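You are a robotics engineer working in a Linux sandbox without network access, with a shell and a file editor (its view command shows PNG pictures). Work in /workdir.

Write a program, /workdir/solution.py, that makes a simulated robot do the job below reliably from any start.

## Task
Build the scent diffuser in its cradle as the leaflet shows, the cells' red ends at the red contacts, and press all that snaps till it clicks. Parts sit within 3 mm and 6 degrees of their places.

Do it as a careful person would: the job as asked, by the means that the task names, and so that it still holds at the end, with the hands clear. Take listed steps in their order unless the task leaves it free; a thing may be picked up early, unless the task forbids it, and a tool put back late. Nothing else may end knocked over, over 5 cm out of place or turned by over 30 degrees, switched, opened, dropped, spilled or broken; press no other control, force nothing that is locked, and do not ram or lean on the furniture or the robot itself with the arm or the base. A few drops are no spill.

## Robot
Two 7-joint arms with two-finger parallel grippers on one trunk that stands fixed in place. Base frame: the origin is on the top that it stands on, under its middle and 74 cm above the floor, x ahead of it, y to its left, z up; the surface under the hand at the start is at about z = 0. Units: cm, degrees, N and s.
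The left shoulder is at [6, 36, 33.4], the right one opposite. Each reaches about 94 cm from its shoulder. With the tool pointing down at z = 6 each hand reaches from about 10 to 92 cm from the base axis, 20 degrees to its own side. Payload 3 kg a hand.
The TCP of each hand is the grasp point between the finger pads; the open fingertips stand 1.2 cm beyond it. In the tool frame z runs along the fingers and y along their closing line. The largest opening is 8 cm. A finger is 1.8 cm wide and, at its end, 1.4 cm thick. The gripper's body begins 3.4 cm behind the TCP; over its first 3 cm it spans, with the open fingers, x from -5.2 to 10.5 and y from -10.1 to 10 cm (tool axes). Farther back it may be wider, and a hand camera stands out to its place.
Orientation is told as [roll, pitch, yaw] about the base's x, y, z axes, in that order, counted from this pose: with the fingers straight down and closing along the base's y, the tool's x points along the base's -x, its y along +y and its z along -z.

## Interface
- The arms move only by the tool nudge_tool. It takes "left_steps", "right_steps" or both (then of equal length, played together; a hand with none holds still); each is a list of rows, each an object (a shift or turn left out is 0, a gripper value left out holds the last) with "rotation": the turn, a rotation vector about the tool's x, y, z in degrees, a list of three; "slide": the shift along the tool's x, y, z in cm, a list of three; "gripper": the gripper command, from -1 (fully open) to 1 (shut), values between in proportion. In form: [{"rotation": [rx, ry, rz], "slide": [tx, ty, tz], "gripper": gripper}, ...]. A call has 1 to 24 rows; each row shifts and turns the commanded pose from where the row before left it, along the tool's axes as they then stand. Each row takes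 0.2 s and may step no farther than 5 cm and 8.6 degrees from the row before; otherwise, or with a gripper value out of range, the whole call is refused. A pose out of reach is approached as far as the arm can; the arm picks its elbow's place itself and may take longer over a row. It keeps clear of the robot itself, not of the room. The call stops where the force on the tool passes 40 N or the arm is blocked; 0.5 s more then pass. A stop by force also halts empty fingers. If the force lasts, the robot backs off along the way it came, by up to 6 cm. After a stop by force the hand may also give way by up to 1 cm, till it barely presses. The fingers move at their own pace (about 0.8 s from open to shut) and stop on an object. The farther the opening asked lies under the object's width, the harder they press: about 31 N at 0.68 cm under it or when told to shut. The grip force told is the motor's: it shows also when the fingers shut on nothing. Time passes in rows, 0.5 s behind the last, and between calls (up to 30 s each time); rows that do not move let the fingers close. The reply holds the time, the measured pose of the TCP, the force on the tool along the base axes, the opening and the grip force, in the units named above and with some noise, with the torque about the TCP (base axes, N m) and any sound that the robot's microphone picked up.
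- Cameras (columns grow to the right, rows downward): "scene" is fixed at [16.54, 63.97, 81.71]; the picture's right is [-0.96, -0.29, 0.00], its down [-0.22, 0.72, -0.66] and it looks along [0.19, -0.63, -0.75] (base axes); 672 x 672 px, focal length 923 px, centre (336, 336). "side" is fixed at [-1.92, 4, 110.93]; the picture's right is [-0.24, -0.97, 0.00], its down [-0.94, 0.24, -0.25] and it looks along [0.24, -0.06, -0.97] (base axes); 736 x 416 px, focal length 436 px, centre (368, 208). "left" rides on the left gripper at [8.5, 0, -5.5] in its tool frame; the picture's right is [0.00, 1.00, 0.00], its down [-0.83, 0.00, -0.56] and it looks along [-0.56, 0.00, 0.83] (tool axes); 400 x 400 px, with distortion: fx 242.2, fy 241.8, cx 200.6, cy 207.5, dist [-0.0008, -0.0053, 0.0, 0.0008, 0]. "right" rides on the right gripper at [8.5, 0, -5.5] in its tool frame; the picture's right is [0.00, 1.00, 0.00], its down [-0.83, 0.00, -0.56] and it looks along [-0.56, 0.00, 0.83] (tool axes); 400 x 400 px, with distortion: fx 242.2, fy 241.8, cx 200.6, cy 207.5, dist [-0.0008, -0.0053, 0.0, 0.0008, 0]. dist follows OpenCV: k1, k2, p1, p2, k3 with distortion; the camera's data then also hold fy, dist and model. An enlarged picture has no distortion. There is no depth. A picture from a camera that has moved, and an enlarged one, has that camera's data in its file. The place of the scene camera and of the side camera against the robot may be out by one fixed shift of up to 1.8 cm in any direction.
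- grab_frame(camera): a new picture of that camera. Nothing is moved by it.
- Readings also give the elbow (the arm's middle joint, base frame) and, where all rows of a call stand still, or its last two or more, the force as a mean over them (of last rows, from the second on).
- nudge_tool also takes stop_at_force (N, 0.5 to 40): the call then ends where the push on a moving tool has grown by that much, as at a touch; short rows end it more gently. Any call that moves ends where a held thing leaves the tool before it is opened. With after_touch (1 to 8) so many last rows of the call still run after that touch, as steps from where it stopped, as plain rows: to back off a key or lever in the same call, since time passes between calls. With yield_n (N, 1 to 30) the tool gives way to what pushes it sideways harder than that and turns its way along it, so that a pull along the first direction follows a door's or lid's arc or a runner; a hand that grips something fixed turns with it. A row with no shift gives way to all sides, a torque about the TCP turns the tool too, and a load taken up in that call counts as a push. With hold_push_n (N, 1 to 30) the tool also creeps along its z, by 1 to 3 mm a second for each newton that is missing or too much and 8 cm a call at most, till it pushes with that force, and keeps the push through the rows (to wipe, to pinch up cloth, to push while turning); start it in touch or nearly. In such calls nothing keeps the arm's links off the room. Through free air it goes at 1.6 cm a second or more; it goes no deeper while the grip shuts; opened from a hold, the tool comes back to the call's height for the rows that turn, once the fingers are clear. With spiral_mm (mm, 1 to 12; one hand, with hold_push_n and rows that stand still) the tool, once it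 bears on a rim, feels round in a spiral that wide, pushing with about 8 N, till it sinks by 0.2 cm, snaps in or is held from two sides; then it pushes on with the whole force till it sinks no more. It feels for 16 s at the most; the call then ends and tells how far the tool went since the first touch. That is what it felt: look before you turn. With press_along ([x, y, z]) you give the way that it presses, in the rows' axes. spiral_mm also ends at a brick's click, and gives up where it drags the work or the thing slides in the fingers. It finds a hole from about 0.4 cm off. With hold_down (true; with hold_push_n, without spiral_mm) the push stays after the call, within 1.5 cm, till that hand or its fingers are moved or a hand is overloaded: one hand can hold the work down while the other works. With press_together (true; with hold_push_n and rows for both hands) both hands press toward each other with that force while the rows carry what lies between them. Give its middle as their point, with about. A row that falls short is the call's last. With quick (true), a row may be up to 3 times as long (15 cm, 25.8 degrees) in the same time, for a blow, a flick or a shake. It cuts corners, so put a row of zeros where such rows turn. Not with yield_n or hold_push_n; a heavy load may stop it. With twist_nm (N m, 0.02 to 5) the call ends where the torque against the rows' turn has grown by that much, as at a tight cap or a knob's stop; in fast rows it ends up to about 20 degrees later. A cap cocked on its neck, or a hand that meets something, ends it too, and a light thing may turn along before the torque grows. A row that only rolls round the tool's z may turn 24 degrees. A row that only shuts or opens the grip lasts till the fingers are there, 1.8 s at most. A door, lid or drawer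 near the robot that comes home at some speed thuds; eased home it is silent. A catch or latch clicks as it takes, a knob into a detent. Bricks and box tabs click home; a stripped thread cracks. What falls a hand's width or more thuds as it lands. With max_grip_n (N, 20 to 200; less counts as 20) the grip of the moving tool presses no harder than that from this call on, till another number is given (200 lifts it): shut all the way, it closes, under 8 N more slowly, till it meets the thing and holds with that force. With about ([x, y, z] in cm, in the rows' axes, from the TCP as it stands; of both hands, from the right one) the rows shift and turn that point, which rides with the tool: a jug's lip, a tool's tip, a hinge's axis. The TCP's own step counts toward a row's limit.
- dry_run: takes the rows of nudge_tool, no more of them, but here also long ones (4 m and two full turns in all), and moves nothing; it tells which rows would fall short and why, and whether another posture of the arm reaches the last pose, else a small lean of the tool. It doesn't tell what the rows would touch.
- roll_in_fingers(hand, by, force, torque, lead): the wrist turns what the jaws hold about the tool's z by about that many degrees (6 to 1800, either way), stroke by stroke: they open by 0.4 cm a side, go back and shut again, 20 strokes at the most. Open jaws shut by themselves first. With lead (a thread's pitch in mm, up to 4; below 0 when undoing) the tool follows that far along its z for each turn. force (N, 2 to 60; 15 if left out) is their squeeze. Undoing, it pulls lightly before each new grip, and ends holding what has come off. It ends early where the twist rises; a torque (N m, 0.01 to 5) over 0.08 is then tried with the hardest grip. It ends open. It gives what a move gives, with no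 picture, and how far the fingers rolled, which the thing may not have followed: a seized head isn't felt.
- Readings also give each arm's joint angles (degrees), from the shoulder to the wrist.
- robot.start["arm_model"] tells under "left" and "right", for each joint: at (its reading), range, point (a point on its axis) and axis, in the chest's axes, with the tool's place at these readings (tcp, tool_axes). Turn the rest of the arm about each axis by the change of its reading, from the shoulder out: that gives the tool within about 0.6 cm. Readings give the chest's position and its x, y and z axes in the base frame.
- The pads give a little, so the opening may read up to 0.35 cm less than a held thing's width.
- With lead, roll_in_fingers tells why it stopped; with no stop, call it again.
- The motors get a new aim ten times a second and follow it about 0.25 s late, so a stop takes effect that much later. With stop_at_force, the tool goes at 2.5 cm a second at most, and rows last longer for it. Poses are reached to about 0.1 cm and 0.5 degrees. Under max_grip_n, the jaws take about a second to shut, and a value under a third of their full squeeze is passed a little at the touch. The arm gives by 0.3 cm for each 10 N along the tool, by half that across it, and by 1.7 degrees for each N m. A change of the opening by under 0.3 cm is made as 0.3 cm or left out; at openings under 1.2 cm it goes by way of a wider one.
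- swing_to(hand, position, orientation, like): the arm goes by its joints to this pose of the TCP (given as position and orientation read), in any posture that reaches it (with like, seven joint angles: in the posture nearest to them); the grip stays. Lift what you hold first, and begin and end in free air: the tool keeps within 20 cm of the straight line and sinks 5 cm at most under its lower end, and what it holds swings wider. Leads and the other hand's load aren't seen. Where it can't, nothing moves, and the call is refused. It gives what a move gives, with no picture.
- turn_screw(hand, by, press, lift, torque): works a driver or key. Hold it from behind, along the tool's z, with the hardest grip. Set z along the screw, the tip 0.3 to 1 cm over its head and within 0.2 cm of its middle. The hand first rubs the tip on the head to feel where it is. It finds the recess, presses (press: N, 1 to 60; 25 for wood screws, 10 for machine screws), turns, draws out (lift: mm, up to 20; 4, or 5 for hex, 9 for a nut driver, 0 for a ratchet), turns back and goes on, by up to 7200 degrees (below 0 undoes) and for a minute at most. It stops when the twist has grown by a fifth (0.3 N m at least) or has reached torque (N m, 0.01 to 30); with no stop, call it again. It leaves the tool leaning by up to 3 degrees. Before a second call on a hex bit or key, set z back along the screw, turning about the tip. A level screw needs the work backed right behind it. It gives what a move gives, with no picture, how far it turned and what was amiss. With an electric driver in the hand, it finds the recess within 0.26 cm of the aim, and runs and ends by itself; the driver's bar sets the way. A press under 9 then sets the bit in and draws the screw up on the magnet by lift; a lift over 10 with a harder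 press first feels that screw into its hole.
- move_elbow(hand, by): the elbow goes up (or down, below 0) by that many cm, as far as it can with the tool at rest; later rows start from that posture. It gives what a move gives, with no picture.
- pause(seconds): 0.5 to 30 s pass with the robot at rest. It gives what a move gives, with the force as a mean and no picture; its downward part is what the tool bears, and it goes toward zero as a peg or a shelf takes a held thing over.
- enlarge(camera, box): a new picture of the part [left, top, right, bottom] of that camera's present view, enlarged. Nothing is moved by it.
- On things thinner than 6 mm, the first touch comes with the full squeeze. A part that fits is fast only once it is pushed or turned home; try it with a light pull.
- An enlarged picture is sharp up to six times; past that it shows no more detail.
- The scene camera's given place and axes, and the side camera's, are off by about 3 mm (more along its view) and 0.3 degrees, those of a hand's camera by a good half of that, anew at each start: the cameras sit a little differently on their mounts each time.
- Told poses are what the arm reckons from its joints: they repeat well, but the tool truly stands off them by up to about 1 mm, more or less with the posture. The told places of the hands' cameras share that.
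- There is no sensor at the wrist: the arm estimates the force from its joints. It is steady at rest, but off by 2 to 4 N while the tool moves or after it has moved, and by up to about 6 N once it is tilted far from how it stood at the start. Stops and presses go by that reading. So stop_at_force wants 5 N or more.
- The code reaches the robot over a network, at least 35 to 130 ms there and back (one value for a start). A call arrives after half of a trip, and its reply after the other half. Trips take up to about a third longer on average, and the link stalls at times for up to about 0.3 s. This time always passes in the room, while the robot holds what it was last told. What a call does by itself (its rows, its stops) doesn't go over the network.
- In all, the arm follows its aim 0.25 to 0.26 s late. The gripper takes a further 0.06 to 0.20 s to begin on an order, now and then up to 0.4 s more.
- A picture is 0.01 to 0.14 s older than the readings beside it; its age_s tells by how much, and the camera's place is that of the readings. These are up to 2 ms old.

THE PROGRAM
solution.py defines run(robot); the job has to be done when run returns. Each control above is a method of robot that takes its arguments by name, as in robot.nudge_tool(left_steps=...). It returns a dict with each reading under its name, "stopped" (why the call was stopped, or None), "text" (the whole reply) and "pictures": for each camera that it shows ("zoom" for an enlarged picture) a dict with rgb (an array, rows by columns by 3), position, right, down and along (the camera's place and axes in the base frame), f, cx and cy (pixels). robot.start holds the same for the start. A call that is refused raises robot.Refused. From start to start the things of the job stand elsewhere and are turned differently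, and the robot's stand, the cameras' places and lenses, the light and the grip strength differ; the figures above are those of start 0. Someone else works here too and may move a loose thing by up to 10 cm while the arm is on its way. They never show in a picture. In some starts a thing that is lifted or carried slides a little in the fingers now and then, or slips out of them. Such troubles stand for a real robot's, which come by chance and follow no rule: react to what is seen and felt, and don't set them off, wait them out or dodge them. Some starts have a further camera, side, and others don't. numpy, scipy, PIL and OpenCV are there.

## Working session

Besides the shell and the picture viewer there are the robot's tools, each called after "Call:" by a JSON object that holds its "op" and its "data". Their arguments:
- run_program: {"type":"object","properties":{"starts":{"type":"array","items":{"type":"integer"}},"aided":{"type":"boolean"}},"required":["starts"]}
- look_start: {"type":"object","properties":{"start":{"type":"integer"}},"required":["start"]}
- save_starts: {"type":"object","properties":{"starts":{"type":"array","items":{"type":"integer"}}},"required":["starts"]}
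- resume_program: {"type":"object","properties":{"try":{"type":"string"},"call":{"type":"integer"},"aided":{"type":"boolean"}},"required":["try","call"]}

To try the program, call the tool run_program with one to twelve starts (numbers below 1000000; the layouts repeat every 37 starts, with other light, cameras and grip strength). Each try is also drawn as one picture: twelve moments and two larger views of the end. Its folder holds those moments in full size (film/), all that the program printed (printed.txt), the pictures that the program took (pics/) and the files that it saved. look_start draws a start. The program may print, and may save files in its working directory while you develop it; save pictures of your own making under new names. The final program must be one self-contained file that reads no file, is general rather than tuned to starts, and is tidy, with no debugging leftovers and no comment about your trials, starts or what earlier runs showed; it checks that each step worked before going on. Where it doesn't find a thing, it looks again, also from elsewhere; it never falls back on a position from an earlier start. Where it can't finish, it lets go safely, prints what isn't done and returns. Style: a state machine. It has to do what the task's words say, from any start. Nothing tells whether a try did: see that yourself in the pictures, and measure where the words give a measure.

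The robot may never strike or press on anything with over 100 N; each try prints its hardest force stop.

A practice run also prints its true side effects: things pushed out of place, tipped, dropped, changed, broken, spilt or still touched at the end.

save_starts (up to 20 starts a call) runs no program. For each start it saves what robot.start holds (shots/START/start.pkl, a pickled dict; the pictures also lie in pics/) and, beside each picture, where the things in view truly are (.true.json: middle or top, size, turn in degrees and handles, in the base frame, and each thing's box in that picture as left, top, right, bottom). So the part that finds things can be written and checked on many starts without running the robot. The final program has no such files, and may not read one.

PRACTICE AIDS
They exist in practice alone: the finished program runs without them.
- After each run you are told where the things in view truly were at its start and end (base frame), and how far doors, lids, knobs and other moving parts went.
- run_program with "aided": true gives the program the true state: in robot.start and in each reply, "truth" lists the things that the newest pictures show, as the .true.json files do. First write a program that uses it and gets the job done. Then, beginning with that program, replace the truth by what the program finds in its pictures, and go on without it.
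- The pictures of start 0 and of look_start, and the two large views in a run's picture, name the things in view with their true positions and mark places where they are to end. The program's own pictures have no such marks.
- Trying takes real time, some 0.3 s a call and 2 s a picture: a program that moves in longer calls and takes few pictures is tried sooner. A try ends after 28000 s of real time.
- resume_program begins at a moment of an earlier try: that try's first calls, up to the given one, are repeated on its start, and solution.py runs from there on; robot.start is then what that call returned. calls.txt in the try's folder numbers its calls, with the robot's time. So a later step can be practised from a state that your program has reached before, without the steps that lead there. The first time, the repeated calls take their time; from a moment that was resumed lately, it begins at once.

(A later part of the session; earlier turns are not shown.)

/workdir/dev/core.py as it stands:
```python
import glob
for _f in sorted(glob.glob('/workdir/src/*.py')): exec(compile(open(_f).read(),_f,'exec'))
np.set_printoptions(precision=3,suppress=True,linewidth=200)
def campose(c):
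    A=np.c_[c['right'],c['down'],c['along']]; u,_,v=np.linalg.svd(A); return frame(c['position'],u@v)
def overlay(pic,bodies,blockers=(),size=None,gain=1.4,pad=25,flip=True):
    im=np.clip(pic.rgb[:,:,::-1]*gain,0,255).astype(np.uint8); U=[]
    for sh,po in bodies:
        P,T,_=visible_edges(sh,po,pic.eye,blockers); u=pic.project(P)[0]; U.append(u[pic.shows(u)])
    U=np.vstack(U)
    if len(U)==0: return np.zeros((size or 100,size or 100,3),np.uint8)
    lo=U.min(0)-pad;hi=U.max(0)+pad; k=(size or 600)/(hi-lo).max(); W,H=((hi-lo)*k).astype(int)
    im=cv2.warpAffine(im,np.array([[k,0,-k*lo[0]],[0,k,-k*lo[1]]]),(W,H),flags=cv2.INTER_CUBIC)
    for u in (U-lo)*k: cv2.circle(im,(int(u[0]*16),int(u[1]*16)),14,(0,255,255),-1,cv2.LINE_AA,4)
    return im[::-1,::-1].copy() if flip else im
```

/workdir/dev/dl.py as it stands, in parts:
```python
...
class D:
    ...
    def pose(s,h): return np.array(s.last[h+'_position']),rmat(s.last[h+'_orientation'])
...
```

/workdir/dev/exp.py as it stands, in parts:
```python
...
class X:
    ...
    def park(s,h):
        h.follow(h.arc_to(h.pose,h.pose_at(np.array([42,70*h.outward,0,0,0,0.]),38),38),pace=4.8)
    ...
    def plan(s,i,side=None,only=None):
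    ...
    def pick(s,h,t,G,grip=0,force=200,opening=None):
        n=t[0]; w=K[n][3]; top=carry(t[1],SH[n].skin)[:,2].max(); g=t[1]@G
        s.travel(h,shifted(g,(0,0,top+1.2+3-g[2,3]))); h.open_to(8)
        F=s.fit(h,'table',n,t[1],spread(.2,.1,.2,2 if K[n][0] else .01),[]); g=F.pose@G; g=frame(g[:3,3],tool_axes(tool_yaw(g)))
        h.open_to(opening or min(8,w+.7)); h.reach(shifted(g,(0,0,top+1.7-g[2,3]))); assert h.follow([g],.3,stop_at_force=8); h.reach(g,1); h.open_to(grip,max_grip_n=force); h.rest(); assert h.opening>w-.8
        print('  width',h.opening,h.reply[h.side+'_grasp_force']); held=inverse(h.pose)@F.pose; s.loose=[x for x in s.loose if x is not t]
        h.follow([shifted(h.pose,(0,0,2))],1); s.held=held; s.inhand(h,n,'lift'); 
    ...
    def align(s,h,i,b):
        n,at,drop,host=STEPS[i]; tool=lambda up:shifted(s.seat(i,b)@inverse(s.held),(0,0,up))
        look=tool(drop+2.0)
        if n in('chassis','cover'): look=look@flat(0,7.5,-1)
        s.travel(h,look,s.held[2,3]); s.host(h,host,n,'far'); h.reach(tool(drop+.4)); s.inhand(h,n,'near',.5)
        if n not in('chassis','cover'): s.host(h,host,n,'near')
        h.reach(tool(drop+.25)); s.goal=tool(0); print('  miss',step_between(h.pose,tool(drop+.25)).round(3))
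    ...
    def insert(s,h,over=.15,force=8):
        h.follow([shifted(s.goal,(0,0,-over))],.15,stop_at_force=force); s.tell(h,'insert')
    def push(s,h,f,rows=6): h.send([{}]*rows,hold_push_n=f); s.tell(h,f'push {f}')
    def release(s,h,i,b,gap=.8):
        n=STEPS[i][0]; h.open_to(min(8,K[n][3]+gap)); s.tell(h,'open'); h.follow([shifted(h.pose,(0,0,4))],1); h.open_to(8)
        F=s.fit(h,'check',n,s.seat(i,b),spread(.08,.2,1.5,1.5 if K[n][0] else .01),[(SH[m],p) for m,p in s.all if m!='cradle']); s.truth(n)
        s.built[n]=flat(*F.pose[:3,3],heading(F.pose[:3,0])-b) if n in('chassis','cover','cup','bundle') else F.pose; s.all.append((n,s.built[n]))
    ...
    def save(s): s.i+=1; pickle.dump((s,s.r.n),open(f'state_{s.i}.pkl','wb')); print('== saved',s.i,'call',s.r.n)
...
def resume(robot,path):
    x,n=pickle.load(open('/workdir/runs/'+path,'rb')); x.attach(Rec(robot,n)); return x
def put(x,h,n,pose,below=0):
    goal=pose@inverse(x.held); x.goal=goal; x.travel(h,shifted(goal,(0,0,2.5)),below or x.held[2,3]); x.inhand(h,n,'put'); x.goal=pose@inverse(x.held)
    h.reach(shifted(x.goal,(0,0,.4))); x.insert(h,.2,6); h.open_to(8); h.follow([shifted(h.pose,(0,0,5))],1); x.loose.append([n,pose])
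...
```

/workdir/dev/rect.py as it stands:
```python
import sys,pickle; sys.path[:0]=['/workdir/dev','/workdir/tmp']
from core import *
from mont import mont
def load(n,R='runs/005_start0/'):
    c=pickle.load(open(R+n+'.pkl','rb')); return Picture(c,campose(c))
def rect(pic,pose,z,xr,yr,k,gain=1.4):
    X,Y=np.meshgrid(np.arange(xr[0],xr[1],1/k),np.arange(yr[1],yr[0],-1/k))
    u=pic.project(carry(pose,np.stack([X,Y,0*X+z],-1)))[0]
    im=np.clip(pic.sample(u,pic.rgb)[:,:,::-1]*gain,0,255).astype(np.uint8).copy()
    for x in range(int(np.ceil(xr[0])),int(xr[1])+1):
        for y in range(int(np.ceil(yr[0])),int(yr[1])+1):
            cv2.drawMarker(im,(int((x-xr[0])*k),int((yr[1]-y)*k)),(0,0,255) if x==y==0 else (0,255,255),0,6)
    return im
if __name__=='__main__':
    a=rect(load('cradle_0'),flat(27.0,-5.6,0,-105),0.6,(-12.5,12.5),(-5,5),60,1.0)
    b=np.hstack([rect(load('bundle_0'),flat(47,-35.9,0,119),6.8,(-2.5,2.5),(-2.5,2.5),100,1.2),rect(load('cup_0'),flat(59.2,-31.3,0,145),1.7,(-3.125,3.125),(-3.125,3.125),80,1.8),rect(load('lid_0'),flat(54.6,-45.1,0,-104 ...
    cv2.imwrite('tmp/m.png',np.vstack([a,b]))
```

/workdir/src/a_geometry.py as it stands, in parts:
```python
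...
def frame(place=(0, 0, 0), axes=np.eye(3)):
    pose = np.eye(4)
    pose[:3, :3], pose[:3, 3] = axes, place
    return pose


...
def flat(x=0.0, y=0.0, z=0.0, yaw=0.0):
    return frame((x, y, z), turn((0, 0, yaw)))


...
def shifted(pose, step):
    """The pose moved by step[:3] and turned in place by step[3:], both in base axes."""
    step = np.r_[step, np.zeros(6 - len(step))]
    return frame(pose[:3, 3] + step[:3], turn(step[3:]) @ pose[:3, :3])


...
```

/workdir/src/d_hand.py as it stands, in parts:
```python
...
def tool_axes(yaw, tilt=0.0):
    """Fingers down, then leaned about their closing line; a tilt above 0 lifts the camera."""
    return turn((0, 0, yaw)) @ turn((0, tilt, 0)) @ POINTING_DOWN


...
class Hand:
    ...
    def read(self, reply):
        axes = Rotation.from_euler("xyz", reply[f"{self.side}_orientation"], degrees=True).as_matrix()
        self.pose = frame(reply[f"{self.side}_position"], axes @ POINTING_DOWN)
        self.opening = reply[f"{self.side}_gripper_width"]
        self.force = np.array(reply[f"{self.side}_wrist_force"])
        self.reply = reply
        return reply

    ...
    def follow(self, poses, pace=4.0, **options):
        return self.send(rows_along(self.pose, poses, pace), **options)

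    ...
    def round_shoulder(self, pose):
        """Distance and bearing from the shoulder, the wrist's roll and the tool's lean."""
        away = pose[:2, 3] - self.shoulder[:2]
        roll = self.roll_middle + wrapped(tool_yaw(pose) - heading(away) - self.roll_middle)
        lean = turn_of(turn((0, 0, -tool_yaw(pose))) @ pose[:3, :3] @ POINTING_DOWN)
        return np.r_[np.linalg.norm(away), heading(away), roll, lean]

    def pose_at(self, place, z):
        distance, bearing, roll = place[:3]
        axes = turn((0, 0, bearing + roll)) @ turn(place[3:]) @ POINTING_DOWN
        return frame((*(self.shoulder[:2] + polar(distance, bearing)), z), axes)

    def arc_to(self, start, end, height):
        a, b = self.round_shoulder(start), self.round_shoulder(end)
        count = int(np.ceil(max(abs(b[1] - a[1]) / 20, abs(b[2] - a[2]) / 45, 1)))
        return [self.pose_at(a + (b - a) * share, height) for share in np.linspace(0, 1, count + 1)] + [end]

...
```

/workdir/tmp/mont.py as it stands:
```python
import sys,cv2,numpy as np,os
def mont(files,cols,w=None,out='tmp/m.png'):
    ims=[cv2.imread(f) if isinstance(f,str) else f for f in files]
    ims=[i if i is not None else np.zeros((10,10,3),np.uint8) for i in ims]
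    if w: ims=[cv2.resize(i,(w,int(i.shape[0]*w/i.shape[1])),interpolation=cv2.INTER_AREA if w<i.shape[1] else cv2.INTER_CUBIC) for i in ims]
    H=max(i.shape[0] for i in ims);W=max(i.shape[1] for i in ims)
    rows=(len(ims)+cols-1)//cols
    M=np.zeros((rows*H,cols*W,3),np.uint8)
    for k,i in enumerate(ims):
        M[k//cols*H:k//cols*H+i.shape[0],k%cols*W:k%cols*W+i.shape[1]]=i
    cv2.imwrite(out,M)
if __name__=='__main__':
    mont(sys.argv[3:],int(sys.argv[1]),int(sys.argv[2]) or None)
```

```bash
cd /workdir; cat solution.py; cat runs/016_start0/printed.txt; cat runs/015_start0/printed.txt | head -30; cat runs/014_start0/printed.txt | head -30
```

```text
import sys; sys.path.insert(0,'/workdir/dev')
from exp import *
def run(robot):
    x=resume(robot,'013_start0/state_7.pkl')
    h=x.hands['left']; t=[t for t in x.loose if t[0]=='cover'][0]
    x.park(h); x.pick(h,t,frame((2,0,2.4),tool_axes(180))); x.put(h,'cover',flat(33,18,0,180))
    for i in (7,8,9):
        h,t,G,b=x.plan(i); x.pick(h,t,G); x.align(h,i,b); x.insert(h)
        for f in (8,15,22,30): x.push(h,f)
        x.release(h,i,b); x.save()
   reset [-64.4, -24.2, -5.3, 136.7, -1.9, 67.3, 1.4]
   # 400 nudge_tool stopped in row 19 (left hand): the force on the tool passed its limit at 40 N (the readings are from after the {}
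Traceback (most recent call last):
  File "solution.py", line 6, in run
    x.park(h); x.pick(h,t,frame((2,0,2.4),tool_axes(180))); x.put(h,'cover',flat(33,18,0,180))
               ~~~~~~^^^^^^^^^^^^^^^^^^^^^^^^^^^^^^^^^^^^^
  File "/workdir/dev/exp.py", line 101, in pick
    s.travel(h,shifted(g,(0,0,top+1.2+3-g[2,3]))); h.open_to(8)
    ~~~~~~~~^^^^^^^^^^^^^^^^^^^^^^^^^^^^^^^^^^^^^
  File "/workdir/dev/exp.py", line 68, in travel
    h.follow(h.arc_to(h.pose,pose,z)); assert np.abs(step_between(h.pose,pose)).max()<1.5,(step_between(h.pose,pose),h.reply[h.side+'_joint angles'])
                                              ^^^^^^^^^^^^^^^^^^^^^^^^^^^^^^^^^^^^^^^^^^^
AssertionError: (array([-28.312, -48.178,  -1.66 ,  -0.333,   0.01 , -63.6  ]), [-4.8, 32.6, 30.3, 117.4, -27.0, 37.1, 2.2])
STEP 7 cover right cost 19.60 clear [4.73 0.71] grip yaw -180 seat 0
   reset [-64.0, -24.2, -5.2, 136.6, -2.5, 67.7, 1.7]
Traceback (most recent call last):
  File "solution.py", line 6, in run
    h,t,G,b=x.plan(i); x.pick(h,t,G); x.align(h,i,b); x.insert(h)
                       ~~~~~~^^^^^^^
  File "/workdir/dev/exp.py", line 101, in pick
    s.travel(h,shifted(g,(0,0,top+1.2+3-g[2,3]))); h.open_to(8)
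    ~~~~~~~~^^^^^^^^^^^^^^^^^^^^^^^^^^^^^^^^^^^^^
  File "/workdir/dev/exp.py", line 68, in travel
    h.follow(h.arc_to(h.pose,pose,z)); assert np.abs(step_between(h.pose,pose)).max()<1.5,(step_between(h.pose,pose),h.reply[h.side+'_joint angles'])
                                              ^^^^^^^^^^^^^^^^^^^^^^^^^^^^^^^^^^^^^^^^^^^
AssertionError: (array([-0.79 ,  0.3  , -1.43 , -0.097,  0.023, -3.5  ]), [-67.5, -61.3, 93.4, 173.7, 90.0, 61.2, 41.1])
left [-0.099 -0.103  0.026 -0.014 -0.008 -0.035]
right [-0.063 -0.126 -0.079 -0.002 -0.044 -0.002]
```

View /workdir/tmp/m.png

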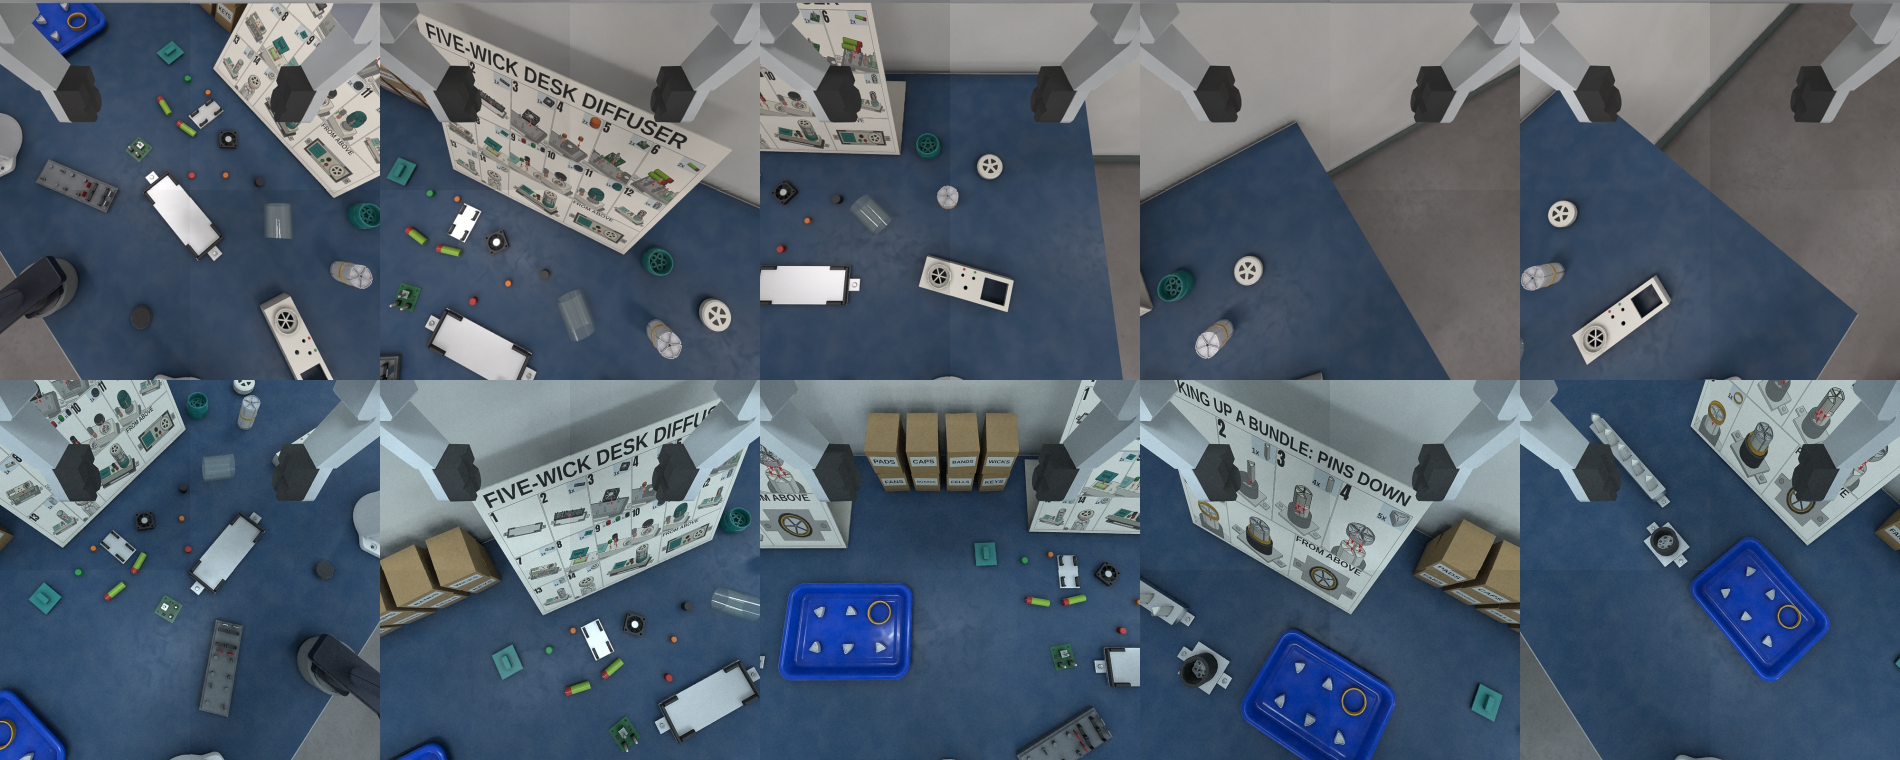

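```bash
cd /workdir; python3 - <<'E'
s=open('dev/exp.py').read()
s=s.replace("        h.follow(h.arc_to(h.pose,pose,z)); assert","""        a,b=h.round_shoulder(h.pose),h.round_shoulder(pose); r=min(a[0],b[0],48); a[0]=b[0]=r
        h.follow([shifted(h.pose,(0,0,z-h.pose[2,3]))]+h.arc_to(h.pose_at(a,z),h.pose_at(b,z),z)+[shifted(pose,(0,0,z-pose[2,3])),pose] if h.round_shoulder(h.pose)[0]>50 or h.round_shoulder(pose)[0]>50 else h.arc_to(h.pose,pose,z)); assert""")
open('dev/exp.py','w').write(s)
E
cat > solution.py <<'E'
import sys; sys.path.insert(0,'/workdir/dev')
from exp import *
def run(robot):
    x=resume(robot,'013_start0/state_7.pkl')
    h=x.hands['left']; t=[t for t in x.loose if t[0]=='cover'][0]
    x.park(h); x.pick(h,t,frame((2,0,2.4),tool_axes(180))); x.put(h,'cover',flat(33,18,0,180)); x.save()
    for i in (7,8,9):
        h,t,G,b=x.plan(i); x.pick(h,t,G); x.align(h,i,b); x.insert(h)
        for f in (8,15,22,30): x.push(h,f)
        x.release(h,i,b); x.save()
E
```

```text
(no output)
```

Call:
{"op": "resume_program", "data": {"try": "runs/013_start0", "call": 392, "aided": true}}

```text
start 0: the program crashed; ended at 486 s after 118 calls; force stops 0; side effects: df hatch is still touched; picture: runs/017_start0/film.png
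truly, at the start (base frame, cm): diffuser chassis middle [15.5, 13.9, 1.6], turned 118.0 degrees; small fan middle [48.7, 0.5, 0.5], turned 138.0 degrees; circuit board middle [31.3, 12.1, 1.4], turned -80.0 degrees; filter pad middle [10.3, -16.5, 0.5], turned -90.0 degrees; scented tube bundle middle [47.0, -35.9, 3.4], turned 119.0 degrees; fan retainer middle [42.5, -5.5, 0.5], turned -101.0 degrees; fan retainer middle [53.1, 12.9, 0.5], turned -128.0 degrees; battery cell middle [43.0, 8.9, 0.7], turned 102.0 degrees; battery cell middle [42.7, 16.8, 0.7], turned 81.0 degrees; diffuser cover middle [30.3, -39.5, 1.7], turned 75.0 degrees; battery hatch middle [53.3, 27.6, 0.8], turned -177.0 degrees; speed knob middle [47.1, -11.5, 0.8], turned -176.0 degrees; green key cap middle [51.7, 18.9, 0.6], turned -67.0 degrees; red key cap middle [36.6, -0.7, 0.6], turned 150.0 degrees; turret cup middle [59.2, -31.3, 1.7], turned 145.0 degrees; clear sleeve middle [43.7, -20.0, 2.8], turned -44.0 degrees
truly, at the end (base frame, cm): diffuser chassis middle [29.6, -6.0, 2.2], turned -90.0 degrees; small fan middle [29.6, -11.5, 2.6], turned 180.0 degrees; circuit board middle [29.6, -6.0, 4.0], turned -90.0 degrees; filter pad middle [10.3, -16.5, 0.5], turned -90.0 degrees; scented tube bundle middle [47.0, -35.9, 3.4], turned 119.0 degrees; fan retainer middle [28.0, -9.9, 3.6], turned -122.0 degrees; battery cell middle [28.5, -0.4, 2.9], turned -91.0 degrees; battery cell middle [30.7, -0.4, 2.9], turned -90.0 degrees; diffuser cover middle [29.6, -6.0, 3.2], turned -90.0 degrees; battery hatch middle [53.3, 27.6, 0.8], turned -177.0 degrees; speed knob middle [47.1, -11.5, 0.8], turned -176.0 degrees; red key cap middle [40.1, -8.9, 0.6], turned 144.0 degrees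; turret cup middle [59.2, -31.3, 1.7], turned 145.0 degrees; clear sleeve middle [43.7, -20.0, 2.8], turned -44.0 degrees; vent cap middle [54.6, -45.1, 1.0], turned -104.0 degrees; stock box middle [73.5, 25.8, 3.5], turned -87.0 degrees
4  0.03]
  width 5.79 30.8
  lift cover sup 0.70 n472 d [ 0.04  0.01 -0.    0.01  0.02  0.14]
  put cover sup 0.71 n471 d [-0.02  0.01  0.02  0.37  0.07  0.04]
   # 435 nudge_tool stopped in row 5 (left hand): the force on the tool changed by as much as was asked; the commanded pose now li {}
   insert off [ 0.02  0.   -0.03] F [0.  0.8 0.3] w 5.79
== saved 8 call 437
STEP 7 cover left cost 0.98 clear [5.76 0.71] grip yaw 0 seat 0
  table cover sup 0.79 n566 d [-0.13 -0.02 -0.04  0.06 -0.03  0.15]
  width 5.79 31.1
  lift cover sup 0.76 n408 d [-0.    0.03  0.02  0.24  0.08 -0.03]
  far chassis sup 0.50 n135 d [ 0.05 -0.18  0.05 -0.06  0.06  0.17]
  near cover sup 0.72 n407 d [-0.03 -0.   -0.03  0.09  0.08  0.05]
  miss [ 0.045 -0.074  0.064  0.155  0.017  0.085]
   # 485 nudge_tool stopped in row 5 (left hand): the force on the tool changed by as much as was asked; the commanded pose now li {}
   insert off [0.04 0.06 0.08] F [-0.5  1.6  1.5] w 5.79
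   push 8 off [0.01 0.04 0.06] F [-0.1  0.8  6.3] w 5.79
   push 15 off [0.02 0.01 0.03] F [-0.9  2.6 14.5] w 5.79
   # 488 nudge_tool  {'heard': 'snap'}
   push 22 off [ 0.02 -0.01 -0.05] F [-5.   7.5 23.7] w 5.79
   push 30 off [ 0.03 -0.02 -0.07] F [-5.8  7.7 31. ] w 5.79
   open off [ 0.03 -0.01 -0.05] F [-0.5  0.5  0.1] w 6.57
  check cover sup 0.77 n544 d [-0.03  0.02 -0.04  0.07  0.35 -0.04]
   TRUE cover [-0.13  0.09  2.51] yaw -0.2 tilt 0 z [0.81 4.21]
== saved 9 call 496
STEP 8 hatch left cost 1.35 clear [3.9  0.29] grip yaw -180 seat 180
  table hatch sup 0.70 n292 d [ 0.01 -0.05 -0.03 -0.01  0.06 -0.17]
   # 510 nudge_tool stopped in row 5 (left hand): the force on the tool changed by as much as was asked; the commanded pose now li {}
Traceback (most recent call last):
  File "solution.py", line 8, in run
    h,t,G,b=x.plan(i); x.pick(h,t,G); x.align(h,i,b); x.insert(h)
                       ~~~~~~^^^^^^^
  File "/workdir/dev/exp.py", line 104, in pick
    h.open_to(opening or min(8,w+.7)); h.reach(shifted(g,(0,0,top+1.7-g[2,3]))); assert h.follow([g],.3,stop_at_force=8); h.reach(g,1); h.open_to(grip,max_grip_n=force); h.rest(); assert h.opening>w-.8
                                                                                        ~~~~~~~~^^^^^^^^^^^^^^^^^^^^^^^^
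AssertionError
```

```bash
cd /workdir; python3 tmp/mont.py 1 1200 runs/017_start0/09_table_hatch.jpg runs/017_start0/08_check_cover.jpg; ls runs/017_start0/film runs/005_start0 | head -80
```

```text
runs/005_start0:
board_0.pkl
board_0.png
board_1.pkl
board_1.png
board_2.pkl
board_2.png
board_3.pkl
board_3.png
bundle_0.pkl
bundle_0.png
bundle_1.pkl
bundle_1.png
bundle_2.pkl
bundle_2.png
bundle_3.pkl
bundle_3.png
calls.txt
cell_0.pkl
cell_0.png
cell_1.pkl
cell_1.png
cell_2.pkl
cell_2.png
cell_3.pkl
cell_3.png
chassis_0.pkl
chassis_0.png
chassis_1.pkl
chassis_1.png
chassis_2.pkl
chassis_2.png
chassis_3.pkl
chassis_3.png
cover_0.pkl
cover_0.png
cover_1.pkl
cover_1.png
cover_2.pkl
cover_2.png
cover_3.pkl
cover_3.png
cradle_0.pkl
cradle_0.png
cradle_1.pkl
cradle_1.png
cradle_2.pkl
cradle_2.png
cradle_3.pkl
cradle_3.png
cup_0.pkl
cup_0.png
cup_1.pkl
cup_1.png
cup_2.pkl
cup_2.png
cup_3.pkl
cup_3.png
fan_0.pkl
fan_0.png
fan_1.pkl
fan_1.png
fan_2.pkl
fan_2.png
fan_3.pkl
fan_3.png
film
film.png
hatch_0.pkl
hatch_0.png
hatch_1.pkl
hatch_1.png
hatch_2.pkl
hatch_2.png
hatch_3.pkl
hatch_3.png
knob_0.pkl
knob_0.png
knob_1.pkl
knob_1.png
```

View /workdir/tmp/m.png

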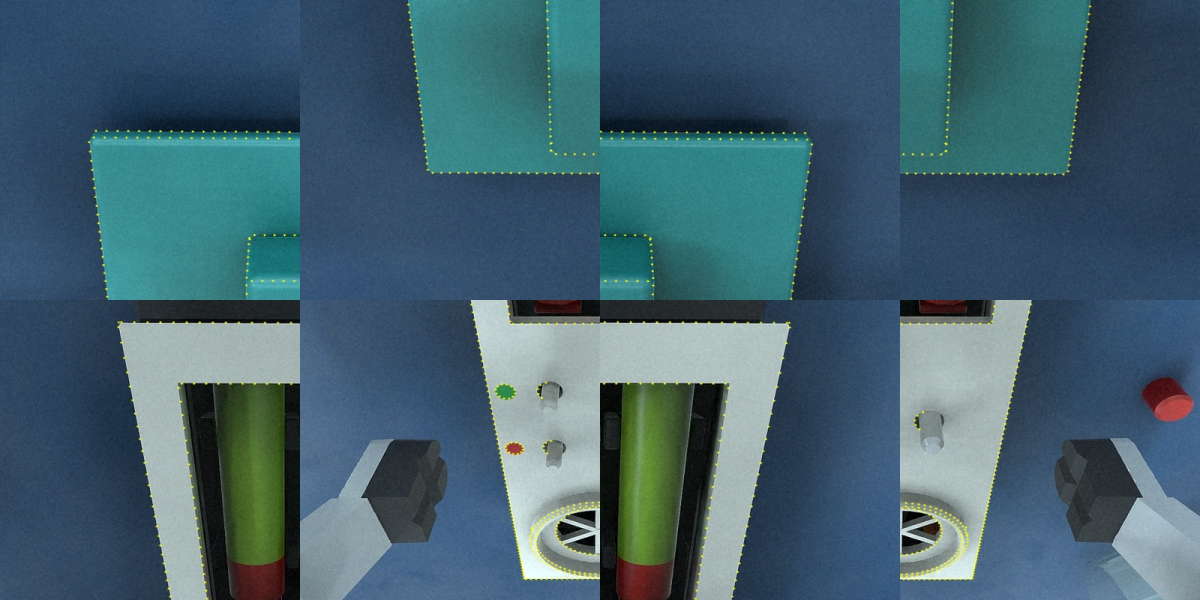

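```bash
cd /workdir; cat dev/pfit.py | head -60; cat dev/pfit2.py; python3 tmp/mont.py 4 460 runs/005_start0/hatch_?.png runs/005_start0/knob_?.png runs/005_start0/filter_?.png; ls runs/005_start0/*_0.png
```

```text
import sys,pickle; sys.path[:0]=['/workdir/dev','/workdir/tmp']
from core import *
from rect import load
from mont import mont
from types import SimpleNamespace as NS
S=(-1,1)
def pm(a): return (-a,a)
def chassis(p):
    s=Shape().box(pm(p.L),pm(p.W),(0,p.h)).box(pm(p.l),pm(p.w),(p.h,p.h2))
    for a in S:
        s.post(p.br,(p.h2,p.bz),(p.fx+a*p.fp,-a*p.fp)).post(p.br,(p.h2,p.bz),(p.fx+a*p.fp,a*p.fp)).post(p.pr,(p.bz,p.pz),(p.fx+a*p.fp,a*p.fp),0.1)
        s.post(p.br,(p.h2,p.sz),(a*p.sx,-p.sy)).post(p.br,(p.h2,p.sz),(a*p.sx,p.sy)).post(p.pr,(p.sz,p.qz),(a*p.sx,p.sy),0.1)
        s.box((p.r0,p.r1),(a*p.c0,a*p.c1),(p.h2,p.rz)).box((p.s0,p.s1),(a*p.c0,a*p.c1),(p.h2,p.rz2))
        for x in (p.k0,p.k1):
            xs=(x-p.kw,x+p.kw)
            s.box(xs,(a*p.y1,a*p.y2),(p.h2,p.kz0),posts=False).box(xs,(a*p.y0,a*p.y1),(p.h2,p.kz),foot=False).box(xs,(a*p.y2,a*p.y3),(p.h2,p.kz))
    return s
def cover(p):
    s=Shape().box(pm(p.L),pm(p.W),(0,p.h)).rectangle((p.x0,p.x1),pm(p.wy),p.h)
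    s.lathe([(p.ro,p.h),(p.ro,p.rz),(p.ri,p.rz),(p.ri,p.h)],(p.gx,0),rims=(1,2)).arc(p.gr,p.h,(p.gx,0)).arc(p.kr,p.h,(0,p.ky))
    for a in S: s.arc(p.hr,p.h,(a*p.hx,p.hy)).arc(p.dr,p.h,(a*p.hx,p.dy))
    return s
def cradle(p):
    s=Shape()
    for a in S:
        s.line((-p.x0,a*p.W,p.h),(p.x0,a*p.W,p.h)).line((-p.L,a*p.W,0),(p.L,a*p.W,0))
        s.line((a*p.l,-p.w,p.h),(a*p.l,p.w,p.h)).rectangle((a*p.t0,a*p.t1),pm(p.W),p.z)
        s.block((a*p.l,a*p.L),pm(p.W),(0,p.z-.2)).block((a*p.t0,a*p.t1),pm(p.W),(0,p.z))
        s.loop([(a*p.L,-p.tw),(a*p.T,-p.tw),(a*p.T,p.tw),(a*p.L,p.tw)],p.th).block((a*p.L,a*p.T),pm(p.tw),(0,p.th)).post(p.br,(p.th,p.bz),(a*p.bx,0))
        for b in S:
            s.rectangle((a*p.x0,a*p.l),(b*p.w,b*p.W),p.h).block((a*p.x0,a*p.l),(b*p.w,b*p.W),(p.h,p.z-.2))
            s.rectangle((a*p.x1,a*p.x2),(b*p.u0,b*p.u1),p.z).block((a*p.x1,a*p.x2),(b*p.u0,b*p.u1),(p.h,p.z))
    return s.block(pm(p.L),pm(p.W),(0,p.h))
def fan(p):
    s=Shape(.12).box(pm(p.L),pm(p.L),(0,p.h),margin=.35,posts=False).arc(p.r,p.h).arc(p.hub,p.hz)
    for a in S:
        for b in S: s.arc(p.hr,p.h,(a*p.hx,b*p.hx))
    return s
def board(p):
    s=Shape(.12).box(pm(p.L),pm(p.W),(0,p.h),margin=.3,posts=False)
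    s.box(pm(p.pw),(p.py-p.pw,p.py+p.pw),(p.h,p.pz),foot=False).post(p.sr,(p.pz,p.top),(0,p.py),.1,foot=False)
    for a in S:
        s.arc(p.hr,p.h,(a*p.hx,p.hy)).box((a*p.kx-p.kw,a*p.kx+p.kw),(p.ky-p.kw,p.ky+p.kw),(p.h,p.kz)).post(p.kr,(p.kz,p.top2),(a*p.kx,p.ky),.1)
    return s
def hatch(p):
    return Shape(.12).box(pm(p.L),pm(p.W),(p.z0,p.h),posts=False).box(pm(p.l),pm(p.w),(p.h,p.top))
def button(p):
    return Shape(.08).lathe([(0,0),(p.r,0),(p.r,p.z),(p.r2,p.h),(0,p.h)])
def knob(p):
    return Shape(.08).post(p.r,(0,p.h))
def cup(p):
    s=Shape(.15).lathe([(0,0),(p.r,0),(p.r,p.z1),(p.r2,p.z1),(p.r2,p.z2),(p.r3,p.h),(p.r4,p.h),(p.r5,p.z3),(p.r5,p.z4),(0,p.z4)],rims=(1,2,3,4,5,6,7))
    for k in range(5): s.arc(p.so,p.sz,polar(p.sr,72*k)).arc(p.si,p.sz,polar(p.sr,72*k))
    return s
def five(s,pts,z,close=True):
    for k in range(5):
        c=[tuple(turn((0,0,72*k))[:2,:2]@q) for q in pts]
        for a,b in zip(c,c[1:]): s.line((*a,z),(*b,z),.04)
    return s
def lid(p):
import sys; sys.path[:0]=['/workdir/dev','/workdir/tmp']
import pfit as P
from pfit import *
c,s=polar(1,34.216)
NOM=frame((8.5,0,-5.5),np.array([[0,1,0],[-c,0,-s],[-s,0,c]]).T)
M=shifted(NOM,[-0.008,-0.129,-0.033,-0.013,-0.221,0.053])
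def cal(n):
    out=[]
    for i in range(4):
        c=pickle.load(open(f'runs/005_start0/{n}_{i}.pkl','rb')); out.append(Picture(c,campose(c)@inverse(NOM)@M))
    return out
def cradle(p):
    s=Shape()
    for a in S:
        s.line((-p.x0,a*p.W,p.h),(p.x0,a*p.W,p.h)).line((-p.L,a*p.W2,0),(p.L,a*p.W2,0))
        s.line((a*p.l,-p.w,p.h),(a*p.l,p.w,p.h)).line((a*p.l,-p.w,p.zm),(a*p.l,p.w,p.zm)).line((a*p.L,-p.W,p.h),(a*p.L,p.W,p.h))
        s.block((a*p.l,a*p.L),pm(p.W),(0,p.zm)).block((a*(p.l+.2),a*(p.L-.2)),pm(p.W-.2),(0,p.z))
        s.loop([(a*p.L,-p.tw),(a*p.T,-p.tw),(a*p.T,p.tw),(a*p.L,p.tw)],p.th).block((a*p.L,a*p.T),pm(p.tw),(0,p.th)).post(p.br,(p.th,p.bz),(a*p.bx,0))
        for b in S:
            s.box((a*p.x0,a*p.l),(b*p.w,b*p.W),(p.h,p.zm))
            s.rectangle((a*(p.x0+p.c),a*(p.l-p.c)),(b*(p.w+p.c),b*(p.W-p.c2)),p.z).block((a*(p.x0+p.c),a*(p.l-p.c)),(b*(p.w+p.c),b*(p.W-p.c2)),(p.h,p.z))
    return s.block(pm(p.L),pm(p.W),(0,p.h))
P.SIZE=900
par=dict(L=9.55,W=3.6,W2=3.6,h=.5,l=8.9,w=3.0,x0=5.6,zm=1.0,z=1.2,tw=1.15,T=11.5,th=.3,br=.48,bz=.6,bx=10.5,c=.2,c2=.1)
a=pfit('cradle',cal('cradle'),iters=9,spec=(cradle,flat(29.3,-6.1,0,-90),par),cov0=spread(.08,.05,.1,.3))
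J['cover'][2].update(h=3.0,rz=3.35,ro=2.32,gr=1.48,kr=.4,hr=.32,dr=.25,wy=2.09)
b=pfit('cover',cal('cover'),fixed=('L',),iters=9,cov0=spread(.08,.05,.1,.3))
d=pfit('sleeve',cal('sleeve'),iters=9,cov0=spread(.08,.05,.1,1))
cv2.imwrite('tmp/m.png',np.hstack([a[3][:620,:900],cv2.resize(cal('cover')[1].rgb[::-1,::-1,::-1],(900,900))[140:760]]))
runs/005_start0/board_0.png
runs/005_start0/bundle_0.png
runs/005_start0/cell_0.png
runs/005_start0/chassis_0.png
runs/005_start0/cover_0.png
runs/005_start0/cradle_0.png
runs/005_start0/cup_0.png
runs/005_start0/fan_0.png
runs/005_start0/hatch_0.png
runs/005_start0/knob_0.png
runs/005_start0/lid_0.png
runs/005_start0/red_0.png
runs/005_start0/retainer_0.png
runs/005_start0/sleeve_0.png[ WARN:0@0.076] global loadsave.cpp:275 findDecoder imread_('runs/005_start0/filter_?.png'): can't open/read file: check file path/integrity
```

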